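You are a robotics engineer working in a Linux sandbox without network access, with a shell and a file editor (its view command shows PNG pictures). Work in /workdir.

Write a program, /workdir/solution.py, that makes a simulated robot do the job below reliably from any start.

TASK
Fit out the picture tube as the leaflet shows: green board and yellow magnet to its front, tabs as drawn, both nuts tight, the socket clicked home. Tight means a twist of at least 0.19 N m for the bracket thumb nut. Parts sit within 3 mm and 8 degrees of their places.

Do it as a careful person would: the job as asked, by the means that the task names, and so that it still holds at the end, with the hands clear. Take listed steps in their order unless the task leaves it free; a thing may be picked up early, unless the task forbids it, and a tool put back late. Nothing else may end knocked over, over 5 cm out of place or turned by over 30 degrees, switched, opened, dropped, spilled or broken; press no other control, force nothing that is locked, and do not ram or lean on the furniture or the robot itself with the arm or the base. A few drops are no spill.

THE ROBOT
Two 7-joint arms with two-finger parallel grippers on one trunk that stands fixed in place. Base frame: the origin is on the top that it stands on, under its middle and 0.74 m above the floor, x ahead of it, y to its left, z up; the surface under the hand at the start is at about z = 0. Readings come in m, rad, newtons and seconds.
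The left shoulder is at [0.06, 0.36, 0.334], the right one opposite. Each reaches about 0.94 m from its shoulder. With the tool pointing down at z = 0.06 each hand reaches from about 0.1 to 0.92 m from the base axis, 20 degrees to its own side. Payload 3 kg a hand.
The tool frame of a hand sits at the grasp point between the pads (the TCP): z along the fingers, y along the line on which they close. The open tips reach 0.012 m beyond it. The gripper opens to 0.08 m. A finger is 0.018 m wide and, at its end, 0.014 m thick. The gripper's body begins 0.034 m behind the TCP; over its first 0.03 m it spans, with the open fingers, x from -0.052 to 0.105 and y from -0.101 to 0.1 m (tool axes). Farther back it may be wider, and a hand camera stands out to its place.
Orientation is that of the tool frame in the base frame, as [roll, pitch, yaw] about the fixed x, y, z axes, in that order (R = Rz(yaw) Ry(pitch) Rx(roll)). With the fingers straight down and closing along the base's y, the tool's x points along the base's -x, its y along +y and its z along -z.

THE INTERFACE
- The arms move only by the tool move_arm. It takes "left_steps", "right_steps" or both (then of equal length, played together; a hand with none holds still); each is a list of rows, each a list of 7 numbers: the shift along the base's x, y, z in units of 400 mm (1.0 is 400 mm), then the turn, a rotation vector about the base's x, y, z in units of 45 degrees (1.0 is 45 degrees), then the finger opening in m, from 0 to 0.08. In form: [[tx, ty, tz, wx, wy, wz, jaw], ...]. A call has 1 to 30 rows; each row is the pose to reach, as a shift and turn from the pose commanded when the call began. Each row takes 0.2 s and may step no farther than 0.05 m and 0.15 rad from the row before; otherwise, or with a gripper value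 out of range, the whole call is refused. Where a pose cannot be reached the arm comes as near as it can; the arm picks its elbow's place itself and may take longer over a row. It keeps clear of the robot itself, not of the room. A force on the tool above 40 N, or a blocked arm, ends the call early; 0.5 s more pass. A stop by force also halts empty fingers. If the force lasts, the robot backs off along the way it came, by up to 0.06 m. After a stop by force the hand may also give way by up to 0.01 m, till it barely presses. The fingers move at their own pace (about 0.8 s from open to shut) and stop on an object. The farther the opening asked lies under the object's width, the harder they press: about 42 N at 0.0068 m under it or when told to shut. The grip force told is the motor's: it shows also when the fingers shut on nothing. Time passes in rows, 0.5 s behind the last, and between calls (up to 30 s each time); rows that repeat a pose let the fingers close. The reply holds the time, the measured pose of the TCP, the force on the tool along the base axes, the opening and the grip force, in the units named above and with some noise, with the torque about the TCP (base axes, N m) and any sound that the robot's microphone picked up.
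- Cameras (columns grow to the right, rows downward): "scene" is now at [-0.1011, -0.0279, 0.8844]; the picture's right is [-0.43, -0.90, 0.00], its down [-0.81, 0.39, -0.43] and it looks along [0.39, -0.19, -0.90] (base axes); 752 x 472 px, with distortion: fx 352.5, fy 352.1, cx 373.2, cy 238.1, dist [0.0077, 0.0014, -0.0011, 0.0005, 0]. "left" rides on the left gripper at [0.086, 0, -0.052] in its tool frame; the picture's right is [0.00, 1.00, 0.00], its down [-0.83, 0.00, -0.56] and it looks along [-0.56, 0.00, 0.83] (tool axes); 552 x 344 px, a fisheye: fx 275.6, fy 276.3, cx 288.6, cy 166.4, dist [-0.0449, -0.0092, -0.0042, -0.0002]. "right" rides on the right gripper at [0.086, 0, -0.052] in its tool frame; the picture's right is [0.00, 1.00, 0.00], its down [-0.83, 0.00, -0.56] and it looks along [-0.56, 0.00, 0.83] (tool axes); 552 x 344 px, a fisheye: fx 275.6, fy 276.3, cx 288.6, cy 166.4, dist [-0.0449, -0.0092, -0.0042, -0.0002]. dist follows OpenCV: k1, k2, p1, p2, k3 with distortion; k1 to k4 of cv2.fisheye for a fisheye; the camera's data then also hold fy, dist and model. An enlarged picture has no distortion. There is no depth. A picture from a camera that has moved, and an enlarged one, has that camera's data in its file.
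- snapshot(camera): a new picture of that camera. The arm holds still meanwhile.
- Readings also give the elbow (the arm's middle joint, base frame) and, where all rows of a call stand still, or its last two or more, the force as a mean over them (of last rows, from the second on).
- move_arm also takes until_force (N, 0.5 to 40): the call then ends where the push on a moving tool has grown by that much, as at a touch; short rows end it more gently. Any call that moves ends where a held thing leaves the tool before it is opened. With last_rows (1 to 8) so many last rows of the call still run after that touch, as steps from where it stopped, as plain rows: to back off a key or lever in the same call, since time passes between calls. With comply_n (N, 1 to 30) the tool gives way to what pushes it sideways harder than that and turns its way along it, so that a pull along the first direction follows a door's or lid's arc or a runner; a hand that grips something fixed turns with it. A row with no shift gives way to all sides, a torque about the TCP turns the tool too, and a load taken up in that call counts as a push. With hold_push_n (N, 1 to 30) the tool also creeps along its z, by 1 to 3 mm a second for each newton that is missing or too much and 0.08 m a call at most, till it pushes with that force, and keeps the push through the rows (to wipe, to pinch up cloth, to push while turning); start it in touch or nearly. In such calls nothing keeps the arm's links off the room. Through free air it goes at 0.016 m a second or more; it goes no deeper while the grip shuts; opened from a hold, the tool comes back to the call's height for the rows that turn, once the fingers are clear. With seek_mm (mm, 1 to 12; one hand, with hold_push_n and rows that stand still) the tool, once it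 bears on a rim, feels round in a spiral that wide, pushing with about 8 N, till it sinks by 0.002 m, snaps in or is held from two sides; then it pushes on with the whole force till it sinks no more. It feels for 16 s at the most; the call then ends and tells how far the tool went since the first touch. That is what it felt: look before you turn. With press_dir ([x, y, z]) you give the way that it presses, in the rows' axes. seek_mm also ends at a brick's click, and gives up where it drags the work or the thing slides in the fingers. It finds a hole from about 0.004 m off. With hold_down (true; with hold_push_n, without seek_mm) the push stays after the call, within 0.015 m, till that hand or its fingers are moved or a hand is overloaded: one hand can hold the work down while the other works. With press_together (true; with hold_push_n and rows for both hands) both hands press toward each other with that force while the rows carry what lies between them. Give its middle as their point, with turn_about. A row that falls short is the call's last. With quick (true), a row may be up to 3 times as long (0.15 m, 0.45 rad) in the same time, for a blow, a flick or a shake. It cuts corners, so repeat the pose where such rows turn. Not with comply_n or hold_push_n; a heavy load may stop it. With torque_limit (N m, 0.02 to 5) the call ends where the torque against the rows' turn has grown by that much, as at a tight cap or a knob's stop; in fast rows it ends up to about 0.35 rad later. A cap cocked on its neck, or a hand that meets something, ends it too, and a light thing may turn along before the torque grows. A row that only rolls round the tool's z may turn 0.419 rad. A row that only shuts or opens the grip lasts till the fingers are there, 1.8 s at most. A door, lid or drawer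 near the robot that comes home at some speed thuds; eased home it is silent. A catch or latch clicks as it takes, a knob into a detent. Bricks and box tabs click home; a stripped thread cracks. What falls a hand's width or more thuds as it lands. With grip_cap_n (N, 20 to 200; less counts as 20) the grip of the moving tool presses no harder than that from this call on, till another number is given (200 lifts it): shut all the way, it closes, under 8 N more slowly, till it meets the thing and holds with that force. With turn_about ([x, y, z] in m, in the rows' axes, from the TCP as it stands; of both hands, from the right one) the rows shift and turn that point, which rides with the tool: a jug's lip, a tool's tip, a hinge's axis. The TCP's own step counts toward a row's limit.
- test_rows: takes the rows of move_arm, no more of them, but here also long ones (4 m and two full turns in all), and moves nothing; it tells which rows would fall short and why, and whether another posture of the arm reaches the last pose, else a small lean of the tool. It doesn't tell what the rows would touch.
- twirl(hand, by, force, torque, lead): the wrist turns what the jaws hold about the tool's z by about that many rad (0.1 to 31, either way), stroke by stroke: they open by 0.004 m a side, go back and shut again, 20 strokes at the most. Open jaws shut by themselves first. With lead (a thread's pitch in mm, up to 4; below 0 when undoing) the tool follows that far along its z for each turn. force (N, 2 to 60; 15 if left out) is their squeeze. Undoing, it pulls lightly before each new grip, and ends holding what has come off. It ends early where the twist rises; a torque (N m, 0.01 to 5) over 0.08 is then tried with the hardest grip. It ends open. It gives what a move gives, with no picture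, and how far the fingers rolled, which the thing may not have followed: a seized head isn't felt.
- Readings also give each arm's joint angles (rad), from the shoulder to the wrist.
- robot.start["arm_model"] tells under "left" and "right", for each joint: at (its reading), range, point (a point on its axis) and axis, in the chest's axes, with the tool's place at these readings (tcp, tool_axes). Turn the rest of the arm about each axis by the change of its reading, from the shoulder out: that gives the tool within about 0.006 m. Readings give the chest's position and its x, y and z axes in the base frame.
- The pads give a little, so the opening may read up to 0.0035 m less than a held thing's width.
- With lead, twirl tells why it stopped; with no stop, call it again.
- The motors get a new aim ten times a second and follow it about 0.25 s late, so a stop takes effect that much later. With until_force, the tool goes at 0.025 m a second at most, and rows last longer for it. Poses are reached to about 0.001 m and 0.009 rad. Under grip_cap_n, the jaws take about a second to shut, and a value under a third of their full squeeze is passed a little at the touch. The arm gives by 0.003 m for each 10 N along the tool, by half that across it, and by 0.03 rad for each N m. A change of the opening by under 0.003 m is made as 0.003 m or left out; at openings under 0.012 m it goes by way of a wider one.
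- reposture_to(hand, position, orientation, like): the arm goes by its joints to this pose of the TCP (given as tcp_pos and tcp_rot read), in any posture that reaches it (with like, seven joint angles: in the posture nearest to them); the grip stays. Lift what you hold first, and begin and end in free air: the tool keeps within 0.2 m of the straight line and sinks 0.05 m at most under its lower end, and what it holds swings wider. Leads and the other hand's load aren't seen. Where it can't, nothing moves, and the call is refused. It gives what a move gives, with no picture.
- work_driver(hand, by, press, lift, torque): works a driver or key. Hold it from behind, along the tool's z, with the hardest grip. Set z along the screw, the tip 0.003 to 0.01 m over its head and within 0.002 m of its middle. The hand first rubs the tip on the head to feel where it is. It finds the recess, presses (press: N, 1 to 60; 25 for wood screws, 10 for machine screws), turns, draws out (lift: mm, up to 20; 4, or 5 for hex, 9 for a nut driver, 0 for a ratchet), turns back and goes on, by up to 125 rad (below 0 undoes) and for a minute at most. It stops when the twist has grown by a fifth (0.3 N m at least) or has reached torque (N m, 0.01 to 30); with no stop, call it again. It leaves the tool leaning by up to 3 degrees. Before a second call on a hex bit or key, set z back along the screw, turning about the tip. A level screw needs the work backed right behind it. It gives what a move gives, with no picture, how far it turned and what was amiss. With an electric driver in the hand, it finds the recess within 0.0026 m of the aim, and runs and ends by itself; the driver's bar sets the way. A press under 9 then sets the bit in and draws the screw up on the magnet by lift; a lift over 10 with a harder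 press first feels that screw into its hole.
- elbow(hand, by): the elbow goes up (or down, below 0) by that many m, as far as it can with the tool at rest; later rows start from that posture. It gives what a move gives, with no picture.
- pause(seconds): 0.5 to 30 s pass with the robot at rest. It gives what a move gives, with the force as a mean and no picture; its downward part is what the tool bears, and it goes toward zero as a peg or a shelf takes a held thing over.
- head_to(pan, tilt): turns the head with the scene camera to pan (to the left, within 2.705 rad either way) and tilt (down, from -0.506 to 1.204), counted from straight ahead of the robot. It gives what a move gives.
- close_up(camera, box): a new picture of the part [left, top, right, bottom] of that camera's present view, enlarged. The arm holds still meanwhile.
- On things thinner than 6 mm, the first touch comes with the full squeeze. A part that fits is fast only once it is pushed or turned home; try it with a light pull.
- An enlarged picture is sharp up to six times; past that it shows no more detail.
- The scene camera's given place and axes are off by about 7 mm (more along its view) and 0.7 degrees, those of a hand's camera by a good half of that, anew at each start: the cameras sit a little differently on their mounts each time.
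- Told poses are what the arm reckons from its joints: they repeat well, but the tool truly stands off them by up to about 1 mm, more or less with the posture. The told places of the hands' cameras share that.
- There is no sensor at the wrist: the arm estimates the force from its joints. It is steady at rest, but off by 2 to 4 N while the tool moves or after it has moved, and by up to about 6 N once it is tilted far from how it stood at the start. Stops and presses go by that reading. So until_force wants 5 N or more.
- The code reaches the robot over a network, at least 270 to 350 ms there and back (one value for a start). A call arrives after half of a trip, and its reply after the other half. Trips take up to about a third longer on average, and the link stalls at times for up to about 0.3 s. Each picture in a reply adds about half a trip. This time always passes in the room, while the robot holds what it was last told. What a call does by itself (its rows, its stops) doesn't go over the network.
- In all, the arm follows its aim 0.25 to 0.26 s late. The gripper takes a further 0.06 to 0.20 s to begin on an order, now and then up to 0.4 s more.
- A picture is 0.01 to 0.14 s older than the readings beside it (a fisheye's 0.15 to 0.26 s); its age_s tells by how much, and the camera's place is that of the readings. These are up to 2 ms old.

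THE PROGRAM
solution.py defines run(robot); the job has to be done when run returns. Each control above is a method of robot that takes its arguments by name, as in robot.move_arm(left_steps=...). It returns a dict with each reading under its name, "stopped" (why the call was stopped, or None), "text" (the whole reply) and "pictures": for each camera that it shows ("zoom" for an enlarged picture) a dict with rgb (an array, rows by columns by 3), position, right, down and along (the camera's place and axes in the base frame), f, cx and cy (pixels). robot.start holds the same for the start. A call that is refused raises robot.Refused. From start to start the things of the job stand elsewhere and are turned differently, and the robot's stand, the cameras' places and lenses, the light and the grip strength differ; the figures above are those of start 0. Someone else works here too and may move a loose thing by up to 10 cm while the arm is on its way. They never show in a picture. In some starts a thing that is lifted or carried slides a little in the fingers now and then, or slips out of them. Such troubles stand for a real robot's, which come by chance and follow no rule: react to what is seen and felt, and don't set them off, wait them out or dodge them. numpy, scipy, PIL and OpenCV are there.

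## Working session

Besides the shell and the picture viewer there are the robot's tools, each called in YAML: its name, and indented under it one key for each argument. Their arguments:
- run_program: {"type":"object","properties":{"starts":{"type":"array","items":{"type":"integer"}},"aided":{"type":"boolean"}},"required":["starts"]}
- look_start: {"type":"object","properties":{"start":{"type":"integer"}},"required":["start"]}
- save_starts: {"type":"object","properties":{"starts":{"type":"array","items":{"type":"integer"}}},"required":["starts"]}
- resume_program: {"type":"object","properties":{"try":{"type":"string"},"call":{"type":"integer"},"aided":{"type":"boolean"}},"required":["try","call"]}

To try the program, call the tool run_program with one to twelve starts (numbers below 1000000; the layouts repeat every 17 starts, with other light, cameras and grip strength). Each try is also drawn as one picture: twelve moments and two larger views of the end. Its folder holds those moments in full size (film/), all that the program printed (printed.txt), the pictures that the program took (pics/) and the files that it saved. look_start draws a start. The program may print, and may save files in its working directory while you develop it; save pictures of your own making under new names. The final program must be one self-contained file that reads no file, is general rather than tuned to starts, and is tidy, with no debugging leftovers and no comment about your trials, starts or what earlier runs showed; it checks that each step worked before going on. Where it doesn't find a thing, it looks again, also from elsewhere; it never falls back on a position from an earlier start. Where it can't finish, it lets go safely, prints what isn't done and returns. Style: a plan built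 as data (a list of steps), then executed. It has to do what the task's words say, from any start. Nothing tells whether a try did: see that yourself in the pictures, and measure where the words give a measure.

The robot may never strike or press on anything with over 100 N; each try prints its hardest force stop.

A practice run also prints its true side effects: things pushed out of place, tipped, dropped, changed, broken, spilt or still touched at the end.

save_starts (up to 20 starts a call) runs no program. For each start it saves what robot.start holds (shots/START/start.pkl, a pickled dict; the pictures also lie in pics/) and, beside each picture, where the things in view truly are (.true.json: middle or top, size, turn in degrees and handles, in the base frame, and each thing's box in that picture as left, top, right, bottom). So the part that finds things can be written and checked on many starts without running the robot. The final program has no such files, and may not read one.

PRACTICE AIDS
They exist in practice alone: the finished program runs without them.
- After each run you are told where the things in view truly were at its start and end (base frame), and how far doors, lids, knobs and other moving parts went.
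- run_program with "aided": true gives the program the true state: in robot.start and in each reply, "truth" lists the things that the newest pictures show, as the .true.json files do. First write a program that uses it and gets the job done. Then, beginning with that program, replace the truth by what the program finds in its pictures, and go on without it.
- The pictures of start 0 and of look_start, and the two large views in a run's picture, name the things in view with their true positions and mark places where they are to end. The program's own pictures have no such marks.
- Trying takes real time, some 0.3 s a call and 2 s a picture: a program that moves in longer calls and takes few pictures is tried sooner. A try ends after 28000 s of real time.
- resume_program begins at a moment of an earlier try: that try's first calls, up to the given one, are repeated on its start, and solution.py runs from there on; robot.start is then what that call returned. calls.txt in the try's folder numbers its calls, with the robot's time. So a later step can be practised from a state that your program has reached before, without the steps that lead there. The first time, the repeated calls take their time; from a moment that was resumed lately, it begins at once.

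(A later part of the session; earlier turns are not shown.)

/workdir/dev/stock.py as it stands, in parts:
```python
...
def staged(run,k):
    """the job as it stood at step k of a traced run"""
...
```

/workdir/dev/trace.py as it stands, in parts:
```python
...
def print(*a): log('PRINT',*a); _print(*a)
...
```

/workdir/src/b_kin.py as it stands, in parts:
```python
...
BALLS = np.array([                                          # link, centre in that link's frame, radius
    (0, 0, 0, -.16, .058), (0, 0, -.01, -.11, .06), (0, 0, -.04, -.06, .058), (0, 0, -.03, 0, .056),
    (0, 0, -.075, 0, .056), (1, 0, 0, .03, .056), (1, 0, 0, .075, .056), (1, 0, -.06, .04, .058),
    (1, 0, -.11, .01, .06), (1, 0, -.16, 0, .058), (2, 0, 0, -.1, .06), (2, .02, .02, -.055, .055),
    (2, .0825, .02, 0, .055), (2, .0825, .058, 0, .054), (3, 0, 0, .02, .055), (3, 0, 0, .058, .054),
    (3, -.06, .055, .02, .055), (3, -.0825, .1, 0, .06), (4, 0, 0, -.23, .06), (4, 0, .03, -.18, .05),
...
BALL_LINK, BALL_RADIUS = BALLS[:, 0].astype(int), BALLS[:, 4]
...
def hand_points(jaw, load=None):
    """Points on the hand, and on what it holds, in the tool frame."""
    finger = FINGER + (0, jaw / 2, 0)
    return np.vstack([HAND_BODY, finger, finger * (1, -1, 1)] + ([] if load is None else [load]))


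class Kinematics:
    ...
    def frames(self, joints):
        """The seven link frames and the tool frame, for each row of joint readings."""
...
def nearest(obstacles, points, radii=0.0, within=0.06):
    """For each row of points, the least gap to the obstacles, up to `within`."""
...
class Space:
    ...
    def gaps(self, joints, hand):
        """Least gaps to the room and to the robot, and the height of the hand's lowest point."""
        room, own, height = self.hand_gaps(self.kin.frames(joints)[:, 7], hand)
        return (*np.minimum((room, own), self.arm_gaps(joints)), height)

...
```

run_program:
  starts: [35,36,37,38,39,40,41,42,43,47,48,50]
  aided: true

```text
start 35: the program ran to its end; ended at 1005 s after 478 calls; force stops 0; side effects: none; picture: runs/062_start35/film.png
truly, at the start (base frame, m): rubber cushion ring middle [0.097, -0.021, 0.004], turned -6.0 degrees; deflection yoke middle [0.066, -0.154, 0.016], turned -62.0 degrees; yoke bracket middle [0.271, -0.389, 0.017], turned -8.0 degrees; red centring ring middle [0.344, -0.07, 0.004], turned 168.0 degrees; blue centring ring middle [0.155, -0.15, 0.004], turned -177.0 degrees; focus magnet middle [0.214, -0.097, 0.007], turned -96.0 degrees; ion trap middle [0.288, 0.028, 0.005], turned -23.0 degrees; bracket thumb nut middle [0.179, -0.461, 0.007], turned -74.0 degrees; bracket thumb nut middle [0.286, -0.461, 0.007], turned -102.0 degrees; neck socket middle [0.378, -0.471, 0.009], turned -89.0 degrees; picture tube leaflet middle [0.55, -0.211, 0.133], turned -101.0 degrees; tall glass tube middle [0.229, -0.548, 0.053], turned -90.0 degrees; detent star middle [0.32, 0.16, 0.006], turned -90.0 degrees; black metal tube middle [0.229, -0.598, 0.036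], turned -90.0 degrees; bracket rest middle [0.271, -0.389, 0.007], turned -98.0 degrees; chassis leaflet middle [0.414, -0.815, 0.133], turned -90.0 degrees
truly, at the end (base frame, m): deflection yoke middle [0.256, -0.249, 0.092], turned -91.0 degrees; yoke bracket middle [0.256, -0.249, 0.111], turned 90.0 degrees; red centring ring middle [0.252, -0.244, 0.117], turned -137.0 degrees; blue centring ring middle [0.252, -0.255, 0.125], turned -43.0 degrees; focus magnet middle [0.256, -0.249, 0.136], turned -127.0 degrees; ion trap middle [0.251, -0.249, 0.148], turned -90.0 degrees; bracket thumb nut middle [0.257, -0.183, 0.12], turned -59.0 degrees; bracket thumb nut middle [0.257, -0.315, 0.12], turned -150.0 degrees; neck socket middle [0.257, -0.249, 0.173], turned 90.0 degrees; picture tube middle [0.257, -0.249, 0.086], turned -90.0 degrees; turret leaflet middle [0.564, 0.38, 0.133], turned -90.0 degrees; bracket rest middle [0.271, -0.389, 0.007], turned -98.0 degrees; brown channel strip middle [0.324, 0.5, 0.039], turned -90.0 degrees; turret drum middle [0.27, 0.38, 0.081], turned -90.0 degrees; picture tube leaflet middle [0.55, -0.211, 0.133], turned -101.0 degrees; red channel strip middle [0.274, 0.5, 0.039], turned -90.0 degrees
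The picture tube is fitted out.

start 36: the program ran to its end; ended at 565 s after 247 calls; force stops 4, the hardest at 58 N; side effects: pt tube is still touched; picture: runs/062_start36/film.png
truly, at the start (base frame, m): rubber cushion ring middle [0.378, -0.391, 0.004], turned -2.0 degrees; deflection yoke middle [0.328, -0.3, 0.016], turned -166.0 degrees; yoke bracket middle [0.229, -0.592, 0.017], turned 1.0 degrees; red centring ring middle [0.274, -0.22, 0.004], turned 91.0 degrees; blue centring ring middle [0.333, -0.135, 0.004], turned 161.0 degrees; focus magnet middle [0.178, -0.274, 0.007], turned -73.0 degrees; ion trap middle [0.354, -0.478, 0.005], turned 49.0 degrees; bracket thumb nut middle [0.136, -0.655, 0.007], turned -100.0 degrees; bracket thumb nut middle [0.367, -0.535, 0.007], turned -90.0 degrees; neck socket middle [0.398, -0.674, 0.009], turned -108.0 degrees; turret leaflet middle [0.564, 0.18, 0.133], turned -90.0 degrees; picture tube leaflet middle [0.559, -0.512, 0.133], turned -94.0 degrees; detent star middle [0.32, -0.04, 0.006], turned -90.0 degrees; retaining plate middle [0.31, 0.045, 0.007], turned -90.0 degrees; picture tube middle [0.257, -0.45, 0.086], turned -90.0 degrees; nylon collar middle [0.25, 0.005, 0.005], turned -90.0 degrees
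truly, at the end (base frame, m): rubber cushion ring middle [0.257, -0.45, 0.072], turned -145.0 degrees; deflection yoke middle [0.328, -0.3, 0.016], turned -166.0 degrees; red centring ring middle [0.274, -0.22, 0.004], turned 91.0 degrees; blue centring ring middle [0.333, -0.135, 0.004], turned 161.0 degrees; focus magnet middle [0.178, -0.274, 0.007], turned -73.0 degrees; ion trap middle [0.354, -0.478, 0.005], turned 49.0 degrees; bracket thumb nut middle [0.136, -0.655, 0.007], turned -100.0 degrees; neck socket middle [0.398, -0.674, 0.009], turned -108.0 degrees; picture tube middle [0.257, -0.45, 0.086], turned -90.0 degrees; channel knob middle [0.24, -0.055, 0.01], turned -90.0 degrees; detent star middle [0.32, -0.04, 0.006], turned -90.0 degrees; picture tube leaflet middle [0.559, -0.512, 0.133], turned -94.0 degrees; nylon collar middle [0.25, 0.005, 0.005], turned -90.0 degrees; retaining plate middle [0.31, 0.045, 0.007], turned -90.0 degrees; green channel strip middle [0.324, 0.34, 0.039], turned -90.0 degrees; brown channel strip middle [0.324, 0.3, 0.039], turned -90.0 degrees
fit the deflection yoke: the hand met something beside the deflection yoke
fit the deflection yoke: the hand met something beside the deflection yoke
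fit the deflection yoke: the hand met something beside the deflection yoke
fit the deflection yoke: the hand met something beside the deflection yoke
fit the deflection yoke: the hand met something beside the deflection yoke
Not done: fit the deflection yoke; fit the yoke bracket; fit the left bracket thumb nut; fit the right bracket thumb nut; tighten the left bracket thumb nut; tighten the right bracket thumb nut; fit the red centring ring; fit the blue centring ring; fit the focus magnet; fit the ion trap; fit the neck socket; take the hand clear

start 37: the program ran to its end; ended at 993 s after 463 calls; force stops 0; side effects: none; picture: runs/062_start37/film.png
truly, at the start (base frame, m): rubber cushion ring middle [0.195, -0.255, 0.004], turned -76.0 degrees; deflection yoke middle [0.393, -0.436, 0.016], turned 155.0 degrees; yoke bracket middle [0.28, -0.535, 0.017], turned 0.0 degrees; red centring ring middle [0.059, -0.113, 0.004], turned -63.0 degrees; blue centring ring middle [0.426, -0.275, 0.004], turned -93.0 degrees; focus magnet middle [0.246, -0.079, 0.007], turned -59.0 degrees; ion trap middle [0.345, -0.148, 0.005], turned 108.0 degrees; bracket thumb nut middle [0.226, -0.591, 0.007], turned -68.0 degrees; bracket thumb nut middle [0.159, -0.621, 0.007], turned -60.0 degrees; neck socket middle [0.405, -0.545, 0.009], turned -57.0 degrees; bracket rest middle [0.28, -0.535, 0.007], turned -90.0 degrees; picture tube leaflet middle [0.602, -0.439, 0.133], turned -94.0 degrees; picture tube middle [0.257, -0.4, 0.086], turned -90.0 degrees; tall glass tube middle [0.229, -0.698, 0.053], turned -90.0 degrees; turret leaflet middle [0.564, 0.23, 0.133], turned -90.0 degrees; yellow coil can middle [0.177, -0.698, 0.037],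 turned -90.0 degrees
truly, at the end (base frame, m): deflection yoke middle [0.256, -0.399, 0.092], turned -91.0 degrees; yoke bracket middle [0.256, -0.4, 0.111], turned -91.0 degrees; red centring ring middle [0.251, -0.394, 0.117], turned -137.0 degrees; blue centring ring middle [0.252, -0.404, 0.125], turned -42.0 degrees; focus magnet middle [0.257, -0.399, 0.136], turned -69.0 degrees; ion trap middle [0.251, -0.4, 0.148], turned -91.0 degrees; bracket thumb nut middle [0.256, -0.465, 0.12], turned -163.0 degrees; bracket thumb nut middle [0.257, -0.333, 0.12], turned 121.0 degrees; neck socket middle [0.257, -0.399, 0.173], turned 180.0 degrees; picture tube middle [0.257, -0.399, 0.086], turned -91.0 degrees; green channel strip middle [0.324, 0.39, 0.039], turned -90.0 degrees; brown channel strip middle [0.324, 0.35, 0.039], turned -90.0 degrees; bracket rest middle [0.28, -0.535, 0.007], turned -90.0 degrees; white channel strip middle [0.274, 0.39, 0.039], turned -90.0 degrees; red channel strip middle [0.274, 0.35, 0.039], turned -90.0 degrees; turret leaflet middle [0.564, 0.23, 0.133], turned -90.0 degrees
The picture tube is fitted out.

start 38: the program ran to its end; ended at 906 s after 436 calls; force stops 0; side effects: none; picture: runs/062_start38/film.png
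truly, at the start (base frame, m): rubber cushion ring middle [0.137, -0.216, 0.004], turned -107.0 degrees; deflection yoke middle [0.161, -0.094, 0.016], turned 77.0 degrees; yoke bracket middle [0.255, -0.381, 0.017], turned 7.0 degrees; red centring ring middle [0.397, -0.011, 0.004], turned -139.0 degrees; blue centring ring middle [0.441, -0.165, 0.004], turned 17.0 degrees; focus magnet middle [0.307, 0.013, 0.007], turned 51.0 degrees; ion trap middle [0.199, 0.017, 0.005], turned -37.0 degrees; bracket thumb nut middle [0.208, -0.455, 0.007], turned -112.0 degrees; bracket thumb nut middle [0.372, -0.366, 0.007], turned -53.0 degrees; neck socket middle [0.44, -0.341, 0.009], turned -64.0 degrees; tall glass tube middle [0.229, -0.548, 0.053], turned -90.0 degrees; picture tube leaflet middle [0.591, -0.136, 0.133], turned -88.0 degrees; black metal tube middle [0.229, -0.598, 0.036], turned -90.0 degrees; yellow coil can middle [0.177, -0.548, 0.037], turned -90.0 degrees; red metal tube middle [0.177, -0.598, 0.036], turned -90.0 degrees; chassis leaflet middle [0.414, -0.815, 0.133], turned -90.0 degrees
truly, at the end (base frame, m): rubber cushion ring middle [0.257, -0.251, 0.072], turned -158.0 degrees; deflection yoke middle [0.256, -0.25, 0.092], turned -90.0 degrees; yoke bracket middle [0.255, -0.381, 0.017], turned 7.0 degrees; red centring ring middle [0.397, -0.011, 0.004], turned -139.0 degrees; blue centring ring middle [0.441, -0.165, 0.004], turned 17.0 degrees; focus magnet middle [0.307, 0.013, 0.007], turned 51.0 degrees; ion trap middle [0.199, 0.017, 0.005], turned -37.0 degrees; bracket thumb nut middle [0.208, -0.455, 0.007], turned -112.0 degrees; bracket thumb nut middle [0.372, -0.366, 0.007], turned -53.0 degrees; neck socket middle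 [0.44, -0.341, 0.009], turned -64.0 degrees; chassis leaflet middle [0.414, -0.815, 0.133], turned -90.0 degrees; receiver chassis middle [0.11, -0.815, 0.054], turned -90.0 degrees; turret leaflet middle [0.564, 0.38, 0.133], turned -90.0 degrees; brown channel strip middle [0.324, 0.5, 0.039], turned -90.0 degrees; turret drum middle [0.27, 0.38, 0.081], turned -90.0 degrees; red channel strip middle [0.274, 0.5, 0.039], turned -90.0 degrees
find the parts: not seen: yoke bracket
find the parts: not seen: deflection yoke, focus magnet, ion trap
fit the deflection yoke: the deflection yoke isn't where it was
fit the deflection yoke: the deflection yoke wasn't seen
fit the deflection yoke: the deflection yoke wasn't seen
fit the yoke bracket: the yoke bracket wasn't seen
fit the yoke bracket: the yoke bracket wasn't seen
fit the yoke bracket: the yoke bracket wasn't seen
fit the yoke bracket: the yoke bracket wasn't seen
fit the yoke bracket: the yoke bracket wasn't seen
Not done: fit the yoke bracket; fit the left bracket thumb nut; fit the right bracket thumb nut; tighten the left bracket thumb nut; tighten the right bracket thumb nut; fit the red centring ring; fit the blue centring ring; fit the focus magnet; fit the ion trap; fit the neck socket; take the hand clear

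start 39: the program ran to its end; ended at 1102 s after 541 calls; force stops 0; side effects: none; picture: runs/062_start39/film.png
truly, at the start (base frame, m): rubber cushion ring middle [0.083, 0.009, 0.004], turned -99.0 degrees; deflection yoke middle [0.13, -0.474, 0.016], turned -32.0 degrees; yoke bracket middle [0.358, -0.482, 0.017], turned 9.0 degrees; red centring ring middle [0.338, -0.142, 0.004], turned -62.0 degrees; blue centring ring middle [0.388, -0.379, 0.004], turned 103.0 degrees; focus magnet middle [0.237, -0.066, 0.007], turned -99.0 degrees; ion trap middle [0.284, -0.233, 0.005], turned -119.0 degrees; bracket thumb nut middle [0.204, -0.482, 0.007], turned -112.0 degrees; bracket thumb nut middle [0.246, -0.548, 0.007], turned -89.0 degrees; neck socket middle [0.404, -0.564, 0.009], turned -65.0 degrees; tube shield middle [0.073, -0.698, 0.043], turned -90.0 degrees; miniature tube middle [0.125, -0.698, 0.035], turned -90.0 degrees; fluted knob middle [0.021, -0.698, 0.025], turned -90.0 degrees; tube shield middle [0.125, -0.648, 0.043], turned -90.0 degrees; red metal tube middle [0.177, -0.698, 0.036], turned -90.0 degrees; miniature tube middle [0.073, -0.648, 0.035], turned -90.0 degrees
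truly, at the end (base frame, m): deflection yoke middle [0.257, -0.351, 0.092], turned -90.0 degrees; yoke bracket middle [0.257, -0.35, 0.111], turned 90.0 degrees; red centring ring middle [0.252, -0.345, 0.117], turned -139.0 degrees; blue centring ring middle [0.252, -0.356, 0.125], turned -43.0 degrees; focus magnet middle [0.256, -0.35, 0.136], turned -172.0 degrees; ion trap middle [0.252, -0.35, 0.148], turned -90.0 degrees; bracket thumb nut middle [0.257, -0.417, 0.12], turned -108.0 degrees; bracket thumb nut middle [0.257, -0.285, 0.12], turned 156.0 degrees; neck socket middle [0.257, -0.351, 0.173], turned -45.0 degrees; picture tube middle [0.257, -0.351, 0.086], turned -90.0 degrees; brown channel strip middle [0.324, 0.4, 0.039], turned -90.0 degrees; turret leaflet middle [0.564, 0.28, 0.133], turned -90.0 degrees; green channel strip middle [0.324, 0.44, 0.039], turned -90.0 degrees; red channel strip middle [0.274, 0.4, 0.039], turned -90.0 degrees; bracket rest middle [0.358, -0.482, 0.007], turned -81.0 degrees; white channel strip middle [0.274, 0.44, 0.039], turned -90.0 degrees
fit the left bracket thumb nut: the bracket thumb nut isn't in the hand
The picture tube is fitted out.

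start 40: the program ran to its end; ended at 1131 s after 540 calls; force stops 1, the hardest at 40 N; side effects: none; picture: runs/062_start40/film.png
truly, at the start (base frame, m): rubber cushion ring middle [0.382, -0.4, 0.004], turned -21.0 degrees; deflection yoke middle [0.118, -0.239, 0.016], turned 33.0 degrees; yoke bracket middle [0.305, -0.526, 0.017], turned -2.0 degrees; red centring ring middle [0.083, -0.477, 0.004], turned -103.0 degrees; blue centring ring middle [0.338, -0.216, 0.004], turned 5.0 degrees; focus magnet middle [0.24, -0.237, 0.007], turned -15.0 degrees; ion trap middle [0.415, -0.272, 0.005], turned -50.0 degrees; bracket thumb nut middle [0.185, -0.525, 0.007], turned -98.0 degrees; bracket thumb nut middle [0.169, -0.584, 0.007], turned 66.0 degrees; neck socket middle [0.332, -0.622, 0.009], turned -147.0 degrees; tube shield middle [0.073, -0.748, 0.043], turned -90.0 degrees; tube shield middle [0.125, -0.698, 0.043], turned -90.0 degrees; miniature tube middle [0.125, -0.748, 0.035], turned -90.0 degrees; miniature tube middle [0.073, -0.698, 0.035], turned -90.0 degrees; fluted knob middle [0.021, -0.748, 0.025], turned -90.0 degrees; red metal tube middle [0.177, -0.748, 0.036], turned -90.0 degrees
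truly, at the end (base frame, m): rubber cushion ring middle [0.257, -0.401, 0.072], turned 168.0 degrees; deflection yoke middle [0.257, -0.401, 0.092], turned -91.0 degrees; yoke bracket middle [0.258, -0.401, 0.111], turned 88.0 degrees; red centring ring middle [0.39, -0.283, 0.009], turned -109.0 degrees; blue centring ring middle [0.338, -0.216, 0.004], turned 5.0 degrees; focus magnet middle [0.24, -0.237, 0.007], turned -15.0 degrees; ion trap middle [0.414, -0.271, 0.005], turned -52.0 degrees; bracket thumb nut middle [0.256, -0.467, 0.12], turned -29.0 degrees; bracket thumb nut middle [0.259, -0.335, 0.12], turned 7.0 degrees; chassis leaflet middle [0.413, -0.965, 0.133], turned -90.0 degrees; black metal tube middle [0.229, -0.748, 0.036], turned -90.0 degrees; receiver chassis middle [0.11, -0.965, 0.054], turned -90.0 degrees; red metal tube middle [0.177, -0.748, 0.036], turned -90.0 degrees; tall glass tube middle [0.229, -0.698, 0.053], turned -90.0 degrees; miniature tube middle [0.125, -0.748, 0.035], turned -90.0 degrees; green channel strip middle [0.324, 0.39, 0.039], turned -90.0 degrees
fit the red centring ring: stopped (right hand): the held thing left the tool; the commanded pose is now the measured one
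fit the red centring ring: the red centring ring isn't where it was
fit the red centring ring: the red centring ring wasn't seen
fit the red centring ring: the red centring ring wasn't seen
fit the red centring ring: the red centring ring wasn't seen
Not done: fit the red centring ring; fit the blue centring ring; fit the focus magnet; fit the ion trap; fit the neck socket; take the hand clear

start 41: the program ran to its end; ended at 1280 s after 622 calls; force stops 0; side effects: none; picture: runs/062_start41/film.png
truly, at the start (base frame, m): rubber cushion ring middle [0.169, -0.179, 0.004], turned 70.0 degrees; deflection yoke middle [0.381, -0.324, 0.016], turned 122.0 degrees; yoke bracket middle [0.28, -0.485, 0.017], turned 3.0 degrees; red centring ring middle [0.284, -0.072, 0.004], turned 180.0 degrees; blue centring ring middle [0.352, -0.031, 0.004], turned 162.0 degrees; focus magnet middle [0.225, -0.087, 0.007], turned -78.0 degrees; ion trap middle [0.381, -0.16, 0.005], turned 165.0 degrees; bracket thumb nut middle [0.087, -0.496, 0.007], turned -66.0 degrees; bracket thumb nut middle [0.196, -0.554, 0.007], turned 15.0 degrees; neck socket middle [0.361, -0.548, 0.009], turned -91.0 degrees; tube shield middle [0.073, -0.698, 0.043], turned -90.0 degrees; miniature tube middle [0.125, -0.698, 0.035], turned -90.0 degrees; fluted knob middle [0.021, -0.698, 0.025], turned -90.0 degrees; tube shield middle [0.125, -0.648, 0.043], turned -90.0 degrees; red metal tube middle [0.177, -0.698, 0.036], turned -90.0 degrees; miniature tube middle [0.073, -0.648, 0.035], turned -90.0 degrees
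truly, at the end (base frame, m): deflection yoke middle [0.255, -0.349, 0.092], turned -89.0 degrees; yoke bracket middle [0.256, -0.349, 0.111], turned 90.0 degrees; red centring ring middle [0.251, -0.344, 0.117], turned -138.0 degrees; blue centring ring middle [0.251, -0.355, 0.125], turned -42.0 degrees; focus magnet middle [0.256, -0.349, 0.136], turned -115.0 degrees; ion trap middle [0.25, -0.349, 0.148], turned -90.0 degrees; bracket thumb nut middle [0.257, -0.415, 0.12], turned -66.0 degrees; bracket thumb nut middle [0.255, -0.283, 0.12], turned -50.0 degrees; neck socket middle [0.256, -0.349, 0.173], turned -179.0 degrees; picture tube middle [0.256, -0.349, 0.086], turned -89.0 degrees; brown channel strip middle [0.324, 0.4, 0.039], turned -90.0 degrees; turret leaflet middle [0.564, 0.28, 0.133], turned -90.0 degrees; green channel strip middle [0.324, 0.44, 0.039], turned -90.0 degrees; red channel strip middle [0.274, 0.4, 0.039], turned -90.0 degrees; white channel strip middle [0.274, 0.44, 0.039], turned -90.0 degrees; blue channel strip middle [0.224, 0.4, 0.039], turned -90.0 degrees
fit the yoke bracket: the yoke bracket doesn't sit in the hand as it should
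fit the yoke bracket: the yoke bracket isn't where it was
fit the blue centring ring: the blue centring ring isn't in the hand
The picture tube is fitted out.

start 42: the program ran to its end; ended at 274 s after 140 calls; force stops 0; side effects: none; picture: runs/062_start42/film.png
truly, at the start (base frame, m): rubber cushion ring middle [0.338, -0.161, 0.004], turned -13.0 degrees; deflection yoke middle [0.072, -0.215, 0.016], turned -34.0 degrees; yoke bracket middle [0.312, -0.474, 0.017], turned -1.0 degrees; red centring ring middle [0.228, -0.206, 0.004], turned -96.0 degrees; blue centring ring middle [0.421, -0.283, 0.004], turned 166.0 degrees; focus magnet middle [0.098, -0.059, 0.007], turned -147.0 degrees; ion trap middle [0.253, -0.066, 0.005], turned -100.0 degrees; bracket thumb nut middle [0.153, -0.421, 0.007], turned 22.0 degrees; bracket thumb nut middle [0.19, -0.543, 0.007], turned -175.0 degrees; neck socket middle [0.427, -0.525, 0.009], turned -84.0 degrees; picture tube leaflet middle [0.584, -0.304, 0.133], turned -96.0 degrees; bracket rest middle [0.312, -0.474, 0.007], turned -91.0 degrees; picture tube middle [0.257, -0.35, 0.086], turned -90.0 degrees; tall glass tube middle [0.229, -0.648, 0.053], turned -90.0 degrees; turret leaflet middle [0.564, 0.28, 0.133], turned -90.0 degrees; detent star middle [0.32, 0.06, 0.006], turned -90.0 degrees
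truly, at the end (base frame, m): rubber cushion ring middle [0.257, -0.35, 0.072], turned -64.0 degrees; deflection yoke middle [0.256, -0.35, 0.092], turned -91.0 degrees; yoke bracket middle [0.257, -0.35, 0.111], turned 90.0 degrees; red centring ring middle [0.228, -0.206, 0.004], turned -96.0 degrees; blue centring ring middle [0.421, -0.283, 0.004], turned 166.0 degrees; focus magnet middle [0.098, -0.059, 0.007], turned -147.0 degrees; ion trap middle [0.253, -0.066, 0.005], turned -100.0 degrees; bracket thumb nut middle [0.153, -0.421, 0.007], turned 22.0 degrees; bracket thumb nut middle [0.257, -0.416, 0.126], turned 114.0 degrees; neck socket middle [0.427, -0.525, 0.009], turned -84.0 degrees; picture tube middle [0.257, -0.35, 0.086], turned -90.0 degrees; bracket rest middle [0.312, -0.474, 0.007], turned -91.0 degrees; tall glass tube middle [0.229, -0.648, 0.053], turned -90.0 degrees; yellow coil can middle [0.177, -0.648, 0.037], turned -90.0 degrees; tube shield middle [0.125, -0.648, 0.043], turned -90.0 degrees; black metal tube middle [0.229, -0.698, 0.036], turned -90.0 degrees
olution.py", line 1896, in attempt
    return _attempt(job,name,*a)
  File "solution.py", line 1784, in attempt
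    action(job, *arguments)
    ~~~~~~^^^^^^^^^^^^^^^^^
  File "solution.py", line 1850, in g
    r=f(s,*a,**k)
  File "solution.py", line 1632, in fit
    goal = self.fetch(seat)
  File "solution.py", line 1850, in g
    r=f(s,*a,**k)
  File "solution.py", line 1584, in fetch
    self.drag(thing, drag)
    ~~~~~~~~~^^^^^^^^^^^^^
  File "solution.py", line 1849, in g
    log(name,*map(_short,a)); t=time.process_time()
    ~~~^^^^^^^^^^^^^^^^^^^^^
  File "solution.py", line 1843, in _short
    if isinstance(a,Choice): return 'score %.3f side %.0f lean %.0f slide %.3f'%(a.score,a.grip.side/DEG,a.grip.lean/DEG,a.grip.slide)
                                                                                         ^^^^^^^^^^^
AttributeError: 'NoneType' object has no attribute 'side'

start 43: the program ran to its end; ended at 1101 s after 526 calls; force stops 0; side effects: none; picture: runs/062_start43/film.png
truly, at the start (base frame, m): rubber cushion ring middle [0.117, -0.044, 0.004], turned 128.0 degrees; deflection yoke middle [0.272, -0.212, 0.016], turned 73.0 degrees; yoke bracket middle [0.35, -0.484, 0.017], turned 13.0 degrees; red centring ring middle [0.375, -0.24, 0.004], turned 98.0 degrees; blue centring ring middle [0.183, -0.198, 0.004], turned 128.0 degrees; focus magnet middle [0.261, -0.136, 0.007], turned -96.0 degrees; ion trap middle [0.355, -0.161, 0.005], turned 87.0 degrees; bracket thumb nut middle [0.205, -0.553, 0.007], turned -107.0 degrees; bracket thumb nut middle [0.257, -0.571, 0.007], turned -87.0 degrees; neck socket middle [0.235, -0.5, 0.009], turned 95.0 degrees; picture tube leaflet middle [0.588, -0.283, 0.133], turned -88.0 degrees; picture tube middle [0.257, -0.35, 0.086], turned -90.0 degrees; bracket rest middle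 [0.35, -0.484, 0.007], turned -77.0 degrees; tall glass tube middle [0.229, -0.648, 0.053], turned -90.0 degrees; detent star middle [0.32, 0.06, 0.006], turned -90.0 degrees
truly, at the end (base frame, m): deflection yoke middle [0.256, -0.35, 0.092], turned -90.0 degrees; yoke bracket middle [0.257, -0.35, 0.111], turned 90.0 degrees; red centring ring middle [0.252, -0.344, 0.117], turned -139.0 degrees; blue centring ring middle [0.252, -0.355, 0.125], turned -43.0 degrees; focus magnet middle [0.257, -0.349, 0.136], turned -168.0 degrees; ion trap middle [0.251, -0.35, 0.148], turned -90.0 degrees; bracket thumb nut middle [0.257, -0.284, 0.12], turned -174.0 degrees; bracket thumb nut middle [0.256, -0.416, 0.12], turned -151.0 degrees; neck socket middle [0.257, -0.35, 0.173], turned -135.0 degrees; picture tube middle [0.257, -0.35, 0.086], turned -90.0 degrees; brown channel strip middle [0.324, 0.4, 0.039], turned -90.0 degrees; turret leaflet middle [0.564, 0.28, 0.133], turned -90.0 degrees; green channel strip middle [0.324, 0.44, 0.039], turned -90.0 degrees; red channel strip middle [0.274, 0.4, 0.039], turned -90.0 degrees; bracket rest middle [0.349, -0.483, 0.007], turned -76.0 degrees; white channel strip middle [0.274, 0.44, 0.039], turned -90.0 degrees
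fit the rubber cushion ring: the rubber cushion ring isn't in the hand
The picture tube is fitted out.

start 47: the program ran to its end; ended at 1354 s after 690 calls; force stops 0; side effects: none; picture: runs/062_start47/film.png
truly, at the start (base frame, m): rubber cushion ring middle [0.024, -0.182, 0.004], turned 174.0 degrees; deflection yoke middle [0.313, -0.298, 0.016], turned 14.0 degrees; yoke bracket middle [0.199, -0.578, 0.017], turned -9.0 degrees; red centring ring middle [0.386, -0.441, 0.004], turned -131.0 degrees; blue centring ring middle [0.298, -0.125, 0.004], turned 169.0 degrees; focus magnet middle [0.141, -0.26, 0.007], turned -115.0 degrees; ion trap middle [0.431, -0.35, 0.005], turned 65.0 degrees; bracket thumb nut middle [0.386, -0.647, 0.007], turned -81.0 degrees; neck socket middle [0.447, -0.512, 0.009], turned 156.0 degrees; picture tube leaflet middle [0.597, -0.497, 0.133], turned -96.0 degrees; picture tube middle [0.257, -0.45, 0.086], turned -90.0 degrees; turret leaflet middle [0.564, 0.18, 0.133], turned -90.0 degrees; bracket rest middle [0.199, -0.578, 0.007], turned -99.0 degrees; detent star middle [0.32, -0.04, 0.006], turned -90.0 degrees; tall glass tube middle [0.229, -0.748, 0.053], turned -90.0 degrees; retaining plate middle [0.31, 0.045, 0.007], turned -90.0 degrees
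truly, at the end (base frame, m): deflection yoke middle [0.256, -0.45, 0.092], turned -92.0 degrees; yoke bracket middle [0.258, -0.451, 0.111], turned -90.0 degrees; red centring ring middle [0.252, -0.444, 0.117], turned -137.0 degrees; blue centring ring middle [0.252, -0.455, 0.125], turned -42.0 degrees; focus magnet middle [0.257, -0.45, 0.136], turned -145.0 degrees; ion trap middle [0.251, -0.449, 0.148], turned -90.0 degrees; bracket thumb nut middle [0.257, -0.384, 0.12], turned -28.0 degrees; bracket thumb nut middle [0.256, -0.516, 0.12], turned 112.0 degrees; neck socket middle [0.257, -0.45, 0.173], turned -91.0 degrees; picture tube middle [0.257, -0.45, 0.086], turned -90.0 degrees; green channel strip middle [0.324, 0.34, 0.039], turned -90.0 degrees; bracket rest middle [0.199, -0.578, 0.007], turned -99.0 degrees; brown channel strip middle [0.324, 0.3, 0.039], turned -90.0 degrees; white channel strip middle [0.274, 0.34, 0.039], turned -90.0 degrees; red channel strip middle [0.274, 0.3, 0.039], turned -90.0 degrees; teal channel strip middle [0.224, 0.34, 0.039], turned -90.0 degrees
fit the rubber cushion ring: the rubber cushion ring isn't in the hand
fit the rubber cushion ring: the rubber cushion ring isn't in the hand
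fit the left bracket thumb nut: the hand met something beside the bracket thumb nut
fit the left bracket thumb nut: the hand met something beside the bracket thumb nut
fit the red centring ring: the red centring ring lies otherwise than it seemed
The picture tube is fitted out.

start 48: the program ran to its end; ended at 938 s after 436 calls; force stops 0; side effects: none; picture: runs/062_start48/film.png
truly, at the start (base frame, m): rubber cushion ring middle [0.32, -0.191, 0.004], turned -84.0 degrees; deflection yoke middle [0.127, -0.498, 0.016], turned -137.0 degrees; yoke bracket middle [0.264, -0.482, 0.017], turned 4.0 degrees; red centring ring middle [0.401, -0.335, 0.004], turned 107.0 degrees; blue centring ring middle [0.239, -0.03, 0.004], turned 87.0 degrees; focus magnet middle [0.24, -0.173, 0.007], turned 122.0 degrees; ion trap middle [0.404, -0.216, 0.005], turned -153.0 degrees; bracket thumb nut middle [0.227, -0.541, 0.007], turned 167.0 degrees; bracket thumb nut middle [0.38, -0.485, 0.007], turned -116.0 degrees; neck socket middle [0.294, -0.592, 0.009], turned -66.0 degrees; tube shield middle [0.073, -0.698, 0.043], turned -90.0 degrees; miniature tube middle [0.125, -0.698, 0.035], turned -90.0 degrees; fluted knob middle [0.021, -0.698, 0.025], turned -90.0 degrees; tube shield middle [0.125, -0.648, 0.043], turned -90.0 degrees; red metal tube middle [0.177, -0.698, 0.036], turned -90.0 degrees; miniature tube middle [0.073, -0.648, 0.035], turned -90.0 degrees
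truly, at the end (base frame, m): rubber cushion ring middle [0.257, -0.351, 0.072], turned -137.0 degrees; deflection yoke middle [0.257, -0.35, 0.092], turned -91.0 degrees; yoke bracket middle [0.257, -0.35, 0.111], turned 89.0 degrees; red centring ring middle [0.253, -0.345, 0.117], turned -139.0 degrees; blue centring ring middle [0.253, -0.356, 0.125], turned -43.0 degrees; focus magnet middle [0.257, -0.35, 0.136], turned 68.0 degrees; ion trap middle [0.252, -0.351, 0.148], turned -91.0 degrees; bracket thumb nut middle [0.258, -0.285, 0.12], turned 119.0 degrees; bracket thumb nut middle [0.257, -0.417, 0.12], turned -56.0 degrees; neck socket middle [0.258, -0.351, 0.173], turned -90.0 degrees; picture tube middle [0.258, -0.351, 0.086], turned -91.0 degrees; brown channel strip middle [0.324, 0.4, 0.039], turned -90.0 degrees; turret leaflet middle [0.564, 0.28, 0.133], turned -90.0 degrees; bracket rest middle [0.264, -0.482, 0.007], turned -86.0 degrees; green channel strip middle [0.324, 0.44, 0.039], turned -90.0 degrees; red channel strip middle [0.274, 0.4, 0.039], turned -90.0 degrees
The picture tube is fitted out.

start 50: the program ran to its end; ended at 894 s after 438 calls; force stops 0; side effects: none; picture: runs/062_start50/film.png
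truly, at the start (base frame, m): rubber cushion ring middle [0.211, -0.224, 0.004], turned 96.0 degrees; deflection yoke middle [0.341, -0.207, 0.016], turned -11.0 degrees; yoke bracket middle [0.238, -0.493, 0.017], turned 1.0 degrees; red centring ring middle [0.087, -0.011, 0.004], turned -76.0 degrees; blue centring ring middle [0.137, -0.194, 0.004], turned 114.0 degrees; focus magnet middle [0.249, -0.037, 0.007], turned -99.0 degrees; ion trap middle [0.33, -0.124, 0.005], turned -153.0 degrees; bracket thumb nut middle [0.22, -0.573, 0.007], turned -60.0 degrees; bracket thumb nut middle [0.378, -0.442, 0.007], turned -87.0 degrees; neck socket middle [0.375, -0.579, 0.009], turned -58.0 degrees; picture tube middle [0.257, -0.35, 0.086], turned -90.0 degrees; bracket rest middle [0.238, -0.493, 0.007], turned -89.0 degrees; tall glass tube middle [0.229, -0.648, 0.053], turned -90.0 degrees; turret leaflet middle [0.564, 0.28, 0.133], turned -90.0 degrees; yellow coil can middle [0.177, -0.648, 0.037], turned -90.0 degrees; picture tube leaflet middle [0.585, -0.355, 0.133], turned -92.0 degrees
truly, at the end (base frame, m): deflection yoke middle [0.256, -0.351, 0.092], turned -92.0 degrees; yoke bracket middle [0.256, -0.351, 0.111], turned 88.0 degrees; red centring ring middle [0.252, -0.346, 0.117], turned -140.0 degrees; blue centring ring middle [0.252, -0.356, 0.125], turned -43.0 degrees; focus magnet middle [0.256, -0.351, 0.136], turned -112.0 degrees; ion trap middle [0.252, -0.35, 0.148], turned -92.0 degrees; bracket thumb nut middle [0.259, -0.285, 0.12], turned -106.0 degrees; bracket thumb nut middle [0.255, -0.417, 0.12], turned -105.0 degrees; neck socket middle [0.257, -0.351, 0.173], turned 178.0 degrees; picture tube middle [0.257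, -0.351, 0.086], turned -92.0 degrees; brown channel strip middle [0.324, 0.4, 0.039], turned -90.0 degrees; turret leaflet middle [0.564, 0.28, 0.133], turned -90.0 degrees; green channel strip middle [0.324, 0.44, 0.039], turned -90.0 degrees; bracket rest middle [0.238, -0.493, 0.007], turned -89.0 degrees; red channel strip middle [0.274, 0.4, 0.039], turned -90.0 degrees; white channel strip middle [0.274, 0.44, 0.039], turned -90.0 degrees
The picture tube is fitted out.
```

```bash
cd /workdir; sed -i "s/if isinstance(a,Choice): return 'score/if isinstance(a,Choice) and a.grip: return 'score/" dev/trace.py; grep -v "snapshot\|close_up" runs/062_start36/log.txt | cut -c1-230 | grep -m1 -A42 "STEP 5"
```

```text
STEP 5 fit the deflection yoke call 82
fit deflection yoke
fetch deflection yoke
ways deflection yoke deflection yoke(326.8 -300.8 0.0) az 103.5 tilt 0.0
pick deflection yoke(326.8 -300.8 0.0) az 103.5 tilt 0.0 score 0.070 side -10 lean 45 slide 0.000
approach deflection yoke(326.8 -300.8 0.0) az 103.5 tilt 0.0 (326.9 -302.9 29.1) az 93.9 tilt 135.0 0.062 (258.7 -449.6 209.1) az 170.5 tilt 135.0
   #83 move_a t=190 (2.4) p=[0.2594, -0.4516, 0.2073] w=0.0624 g=0 F=[-0.3, -2.3, -0.9] Tz=-0.18 
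   #84 repost t=195 (5.4) p=[0.3045, -0.2576, 0.2104] w=0.0624 g=0 F=[0.9, -2.4, 1.5] Tz=0.03 q=[-0.02, -0.35, 0.07, 2.8, 0.56, 1.31, -0.48] 
   #85 repost t=198 (8.4) p=[0.2033, -0.2098, 0.0802] w=0.0624 g=0 F=[0.6, -0.8, 0.9] Tz=0.03 q=[1.51, 0.08, -0.94, 2.87, 0.55, 0.99, -0.52] 
   #86 repost t=200 (3.1) p=[0.2857, -0.2533, 0.1051] w=0.0624 g=0 F=[-1.5, -0.9, 1.4] Tz=-0.2 q=[1.48, 0.58, -1.34, 2.7, 1.01, 1.57, 0.07] 
   #87 repost t=202 (3.1) p=[0.3272, -0.3035, 0.0891] w=0.0624 g=0 F=[0.8, -1.6, -2.3] Tz=0.1 q=[1.52, 1.0, -1.48, 2.88, 1.62, 1.77, 0.17] 
look_at deflection yoke(326.8 -300.8 0.0) az 103.5 tilt 0.0
     fit <genexpr> share 0.94 (327.2 -300.4 0.2) az 103.5 tilt 0.0
     sightings deflection yoke ['0.94 (327.2 -300.4 0.2) az 103.5 tilt 0.0']
   #89 move_a t=204 (2.3) p=[0.3262, -0.307, 0.0806] w=0.0624 g=0 F=[-8.9, -5.5, 31.1] Tz=-0.17 
   #90 move_a t=205 (3.2) p=[0.3281, -0.3032, 0.0787] w=0.0624 g=0 F=[0.3, 1.0, 18.1] Tz=0.06 stopped in row 2 (right hand): the force on the tool passed its limit at 58 N (the readings are from after the
PRINT fit the deflection yoke: the hand met something beside the deflection yoke
back_off
   #91 move_a t=206 (4.5) p=[0.326, -0.3063, 0.0818] w=0.0624 g=0 F=[-1.0, -1.1, -0.6] Tz=0.0 
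fit deflection yoke
fetch deflection yoke
take_stock
look_round
   #92 move_a t=208 (2.4) p=[0.3261, -0.3063, 0.0818] w=0.0800 g=0 F=[-1.0, -1.1, -0.6] Tz=-0.02 
   #93 repost t=210 (3.2) p=[0.3241, -0.3132, 0.1688] w=0.0800 g=0 F=[0.0, 0.5, -1.2] Tz=0.0 q=[1.76, 1.07, -1.88, 2.92, 1.37, 1.83, 0.44] 
   #94 repost t=213 (5.3) p=[0.3004, -0.65, 0.3506] w=0.0800 g=0 F=[1.1, -1.9, 0.0] Tz=-0.14 q=[1.13, 0.89, -1.98, 2.36, 0.16, 1.44, -1.37] 
   #97 repost t=217 (3.7) p=[0.36, -0.5292, 0.3496] w=0.0800 g=0 F=[0.4, -1.5, -0.5] Tz=0.0 q=[1.52, 1.0, -2.18, 2.48, 0.51, 1.52, -1.27] 
   #100 repost t=220 (2.9) p=[0.3002, -0.4002, 0.3504] w=0.0800 g=0 F=[3.4, 1.6, 1.3] Tz=0.1 q=[2.21, 0.77, -2.37, 2.53, 0.12, 1.79, -0.68] 
   #103 repost t=223 (3.0) p=[0.3602, -0.28, 0.3501] w=0.0800 g=0 F=[-0.7, 0.4, -0.3] Tz=0.06 q=[2.34, 0.94, -2.3, 2.51, 0.52, 1.64, -0.55] 
   #106 repost t=226 (2.3) p=[0.3, -0.1493, 0.3501] w=0.0800 g=0 F=[2.1, -1.7, -0.6] Tz=-0.02 q=[2.39, 0.8, -2.06, 2.28, 0.56, 2.01, -0.23] 
   #109 repost t=229 (3.4) p=[0.3337, -0.1358, 0.2652] w=0.0800 g=0 F=[1.3, -1.2, -0.1] Tz=-0.18 q=[2.18, 0.18, -1.57, 2.24, 0.17, 1.69, 0.3] 
   #110 repost t=231 (6.0) p=[0.3605, -0.03, 0.3505] w=0.0800 g=0 F=[1.0, -1.5, -0.4] Tz=-0.07 q=[1.91, -0.39, -1.03, 2.2, -0.16, 1.35, 0.79] 
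   #113 repost t=238 (9.5) p=[0.5604, -0.0498, 0.3502] w=0.0800 g=0 F=[-1.2, -0.6, 1.8] Tz=0.07 q=[1.22, 0.14, -0.7, 1.88, 0.1, 1.16, -2.87] 
   #115 repost t=241 (3.1) p=[0.5604, -0.3001, 0.3497] w=0.0800 g=0 F=[1.3, 0.2, 0.4] Tz=0.09 q=[1.51, -0.52, -1.23, 2.16, -0.52, 1.23, -2.83] 
   #117 repost t=244 (3.5) p=[0.5601, -0.549, 0.3502] w=0.0800 g=0 F=[0.0, 1.1, -0.2] Tz=0.01 q=[1.34, -0.91, -1.34, 2.02, -0.88, 1.47, -3.09] 
   #119 repost t=250 (6.9) p=[0.22, -0.8904, 0.3495] w=0.0800 g=0 F=[1.2, -0.7, 1.4] Tz=-0.05 q=[0.72, -0.57, -1.58, 1.9, -1.0, 1.63, -0.84] 
     fit <genexpr> share 0.83 (327.3 -300.5 0.1) az 104.0 tilt 0.0
     fit <genexpr> share 0.86 (327.0 -301.0 -0.1) az 103.0 tilt 0.0
     fit <genexpr> share 0.80 (327.7 -301.0 -0.2) az 103.5 tilt 0.0
     fit <genexpr> share 0.89 (228.0 -591.6 13.5) az 1.0 tilt 0.0
     fit <genexpr> share 0.47 (206.5 -591.9 13.5) az 1.1 tilt 0.0
     fit <genexpr> share 0.48 (249.3 -591.2 13.5) az 1.0 tilt 0.0
     fit <genexpr> share 0.39 (279.4 -590.6 13.6) az 1.0 tilt 0.0
```

```bash
cd /workdir; grep -v "snapshot\|close_up\|repost" runs/062_start38/log.txt | cut -c1-170 | head -75
```

```text
clear_left_hand
   #1 move_a t=3 (5.4) p=[0.3648, -0.5643, 0.2849] w=0.0800 g=0 F=[-0.3, 0.3, 0.1] Tz=-0.07 
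   #2 move_a t=5 (2.4) p=[0.3637, -0.5641, 0.3499] w=0.0800 g=0 F=[-1.8, -2.2, 0.9] Tz=-0.11 
locate_tube
look_round
map_bench
  -> tube (251.8 -255.8 0.0) az 179.5 tilt 0.0 truth ([0.257, -0.25, 0.086], -90.0)
  cpu 19 s
STEP 2 calibrate the hand's camera call 34
calibrate
     fit calibrate share 0.78 (256.5 -251.5 0.0) az 180.0 tilt 0.0
     fit calibrate share 0.56 (256.8 -251.3 0.0) az -179.8 tilt 0.0
  -> tube (256.8 -251.3 0.0) az -179.8 tilt 0.0 truth ([0.257, -0.25, 0.086], -90.0)
STEP 3 find the parts call 42
locate_parts
take_stock
     fit <genexpr> share 0.36 (149.0 -875.4 -0.4) az 0.0 tilt 0.0
     fit <genexpr> share 0.30 (151.3 -928.6 -0.1) az 0.0 tilt 0.0
     fit <genexpr> share 0.36 (148.9 -822.8 -0.3) az 0.0 tilt 0.0
     fit <genexpr> share 0.36 (152.0 -773.7 -0.2) az 0.0 tilt 0.0
     fit <genexpr> share 0.37 (148.8 -770.1 -0.2) az 0.0 tilt 0.0
     fit <genexpr> share 0.19 (173.4 -601.0 0.1) az 0.0 tilt 0.0
     fit <genexpr> share 0.72 (136.5 -218.1 0.0) az 0.0 tilt 0.0
     fit <genexpr> share 0.28 (137.1 -218.8 0.1) az 0.0 tilt 0.0
     fit <genexpr> share 0.70 (137.4 -218.2 0.1) az 0.0 tilt 0.0
     fit <genexpr> share 0.32 (402.7 -18.9 -0.0) az 0.0 tilt 0.0
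     fit <genexpr> share 0.28 (403.7 -19.0 -0.0) az 0.0 tilt 0.0
     fit <genexpr> share 0.66 (162.2 -96.4 0.3) az -13.5 tilt 0.0
     fit <genexpr> share 0.30 (169.5 -86.2 -0.1) az -37.5 tilt 0.0
     fit <genexpr> share 0.34 (366.5 -800.6 13.9) az 90.3 tilt 0.0
     fit <genexpr> share 0.43 (334.2 -685.0 14.0) az 90.1 tilt 0.0
     fit <genexpr> share 0.40 (334.6 -874.9 14.0) az 90.2 tilt 0.0
     fit <genexpr> share 0.46 (168.2 -729.1 0.0) az 90.2 tilt 0.0
     fit <genexpr> share 0.36 (370.5 -803.5 -0.1) az 90.2 tilt 0.0
     fit <genexpr> share 0.41 (336.0 -684.6 0.0) az 90.1 tilt 0.0
     fit <genexpr> share 0.47 (336.4 -831.3 0.2) az 90.2 tilt 0.0
     fit <genexpr> share 0.34 (230.1 -252.4 0.0) az 90.2 tilt 0.0
     fit <genexpr> share 0.41 (220.6 -254.7 13.5) az 90.1 tilt 0.0
     fit <genexpr> share 0.35 (282.2 -254.6 13.5) az 90.0 tilt 0.0
     fit <genexpr> share 0.37 (217.5 -249.7 -0.0) az 90.1 tilt 0.0
     fit <genexpr> share 0.42 (294.9 -250.9 13.9) az 90.1 tilt 0.0
     fit <genexpr> share 0.46 (220.3 -251.2 13.8) az 90.0 tilt 0.0
     fit <genexpr> share 0.32 (-55.4 -3.3 14.2) az 0.2 tilt 0.0
     fit <genexpr> share 0.32 (-67.3 4.2 -0.1) az 0.3 tilt 0.0
     fit <genexpr> share 0.38 (296.5 -255.1 0.2) az 90.1 tilt 0.0
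     fit <genexpr> share 0.32 (-67.4 -7.1 0.1) az -0.3 tilt 0.0
     fit <genexpr> share 0.29 (283.6 -272.0 14.0) az 90.2 tilt 0.0
     fit <genexpr> share 0.31 (221.7 -249.1 14.1) az 90.0 tilt 0.0
     fit <genexpr> share 0.34 (572.7 -12.8 14.1) az 6.1 tilt 0.0
     fit <genexpr> share 0.29 (283.5 -249.0 14.1) az 90.4 tilt 0.0
     fit <genexpr> share 0.36 (554.3 69.3 14.3) az 20.2 tilt 0.0
     fit <genexpr> share 0.39 (513.6 -274.4 14.2) az 92.3 tilt 0.0
     fit <genexpr> share 0.35 (506.1 -88.4 13.9) az 92.3 tilt 0.0
     fit <genexpr> share 0.30 (539.2 176.3 14.0) az 0.0 tilt 0.0
     fit <genexpr> share 0.40 (520.8 -280.3 0.1) az 92.4 tilt 0.0
     fit <genexpr> share 0.31 (587.4 -10.7 0.2) az 6.0 tilt 0.0
     fit <genexpr> share 0.33 (561.0 74.4 0.1) az 20.2 tilt 0.0
     fit <genexpr> share 0.33 (512.9 -87.8 0.1) az 92.3 tilt 0.0
     fit <genexpr> share 0.30 (536.1 184.9 -0.4) az 0.1 tilt 0.0
     fit <genexpr> share 0.29 (284.0 -276.0 0.1) az 90.1 tilt 0.0
     fit <genexpr> share 0.37 (514.2 -115.6 -0.2) az 92.3 tilt 0.0
     fit <genexpr> share 0.29 (218.6 -252.5 0.1) az 90.0 tilt 0.0
     fit <genexpr> share 0.25 (587.5 -16.5 -0.1) az 10.9 tilt 0.0
     fit <genexpr> share 0.33 (586.6 83.9 0.1) az 20.2 tilt 0.0
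     fit <genexpr> share 0.21 (2.4 280.8 13.9) az 163.3 tilt 0.0
     fit <genexpr> share 0.27 (10.6 283.1 14.0) az 169.2 tilt 0.0
     fit <genexpr> share 0.19 (8.6 279.0 14.1) az 163.5 tilt 0.0
     fit <genexpr> share 0.29 (-23.5 34.2 14.0) az 0.1 tilt 0.0
     fit <genexpr> share 0.22 (-2.9 287.6 0.0) az 163.7 tilt 0.0
     fit <genexpr> share 0.30 (-16.3 293.8 0.3) az 169.1 tilt 0.0
     fit <genexpr> share 0.28 (-33.3 33.1 0.1) az 0.1 tilt 0.0
     fit <genexpr> share 0.22 (-0.4 281.2 -0.0) az 171.0 tilt 0.0
     fit <genexpr> share 0.39 (42.5 -584.7 0.2) az 0.0 tilt 0.0
     fit <genexpr> share 0.38 (102.8 -526.6 0.1) az 0.0 tilt 0.0
     fit <genexpr> share 0.40 (163.6 -527.7 -0.0) az 0.0 tilt 0.0
```

```bash
cd /workdir; cat > /tmp/d.py <<'E'
exec(open('/workdir/dev/stock.py').read())
J=staged('062_start36',5); S=J.arm.space; q=np.array([1.52, 1.0, -1.48, 2.88, 1.62, 1.77, 0.17])
F=J.arm.kin.frames(q); balls=((F[:, BALL_LINK, :3, :3] @ BALLS[:, 1:4, None])[..., 0] + F[:, BALL_LINK][..., :3, 3])[0]
print(S.gaps([q],hand_points(.062)))
for b,r,l in zip(balls,BALL_RADIUS,BALL_LINK):
    if l>=2: print(l,b,r,'%.0f'%(1000*(nearest(S.room,b[None,None],within=.2)[0]-r)),'z %.0f'%(1000*(b[2]-r)))
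print(F[0,:,:3,3])
E
python3 /tmp/d.py; grep -n "^   #\(89\|90\) " -A1 runs/062_start36/log.txt | cut -c1-400; sed -n '88,92p' runs/062_start36/calls.txt | cut -c1-300; ls runs/062_start36/film
```

```text
(array([0.005]), array([0.036]), array([0.073]))
2 [ 0.069 -0.178  0.451] 0.06 140 z 391
2 [ 0.09  -0.13   0.457] 0.055 145 z 402
2 [ 0.154 -0.084  0.482] 0.055 145 z 427
2 [ 0.152 -0.063  0.45 ] 0.054 146 z 396
3 [ 0.157 -0.105  0.515] 0.055 145 z 460
3 [ 0.159 -0.126  0.547] 0.054 146 z 493
3 [ 0.227 -0.137  0.489] 0.055 145 z 434
3 [ 0.258 -0.158  0.45 ] 0.06 140 z 390
4 [ 0.269 -0.202  0.421] 0.06 140 z 361
4 [ 0.31  -0.237  0.397] 0.05 150 z 347
4 [ 0.359 -0.27   0.374] 0.035 165 z 339
4 [ 0.385 -0.307  0.348] 0.035 165 z 313
4 [ 0.397 -0.373  0.305] 0.052 119 z 253
4 [ 0.348 -0.383  0.299] 0.052 114 z 247
5 [ 0.314 -0.389  0.295] 0.05 96 z 245
5 [ 0.329 -0.419  0.265] 0.048 69 z 217
5 [ 0.34  -0.473  0.26 ] 0.047 72 z 213
5 [ 0.337 -0.442  0.228] 0.047 46 z 181
6 [ 0.333 -0.396  0.181] 0.046 39 z 135
[[ 0.06  -0.36   0.334]
 [ 0.06  -0.36   0.334]
 [ 0.073 -0.094  0.505]
 [ 0.156 -0.094  0.499]
 [ 0.319 -0.388  0.296]
 [ 0.319 -0.388  0.296]
 [ 0.338 -0.449  0.235]
 [ 0.326 -0.304  0.088]]
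424:   #89 move_a t=204 (2.3) p=[0.3262, -0.307, 0.0806] w=0.0624 g=0 F=[-8.9, -5.5, 31.1] Tz=-0.17 
425:   #90 move_a t=205 (3.2) p=[0.3281, -0.3032, 0.0787] w=0.0624 g=0 F=[0.3, 1.0, 18.1] Tz=0.06 stopped in row 2 (right hand): the force on the tool passed its limit at 58 N (the readings are from after the
426-PRINT fit the deflection yoke: the hand met something beside the deflection yoke
88 202.5 s close_up
89 204.0 s move_arm
90 205.2 s move_arm
91 206.2 s move_arm
92 207.9 s move_arm
00_0s.png
01_19s.png
02_45s.png
03_111s.png
04_131s.png
05_154s.png
06_195s.png
07_229s.png
08_297s.png
09_374s.png
10_492s.png
11_565s.png
```

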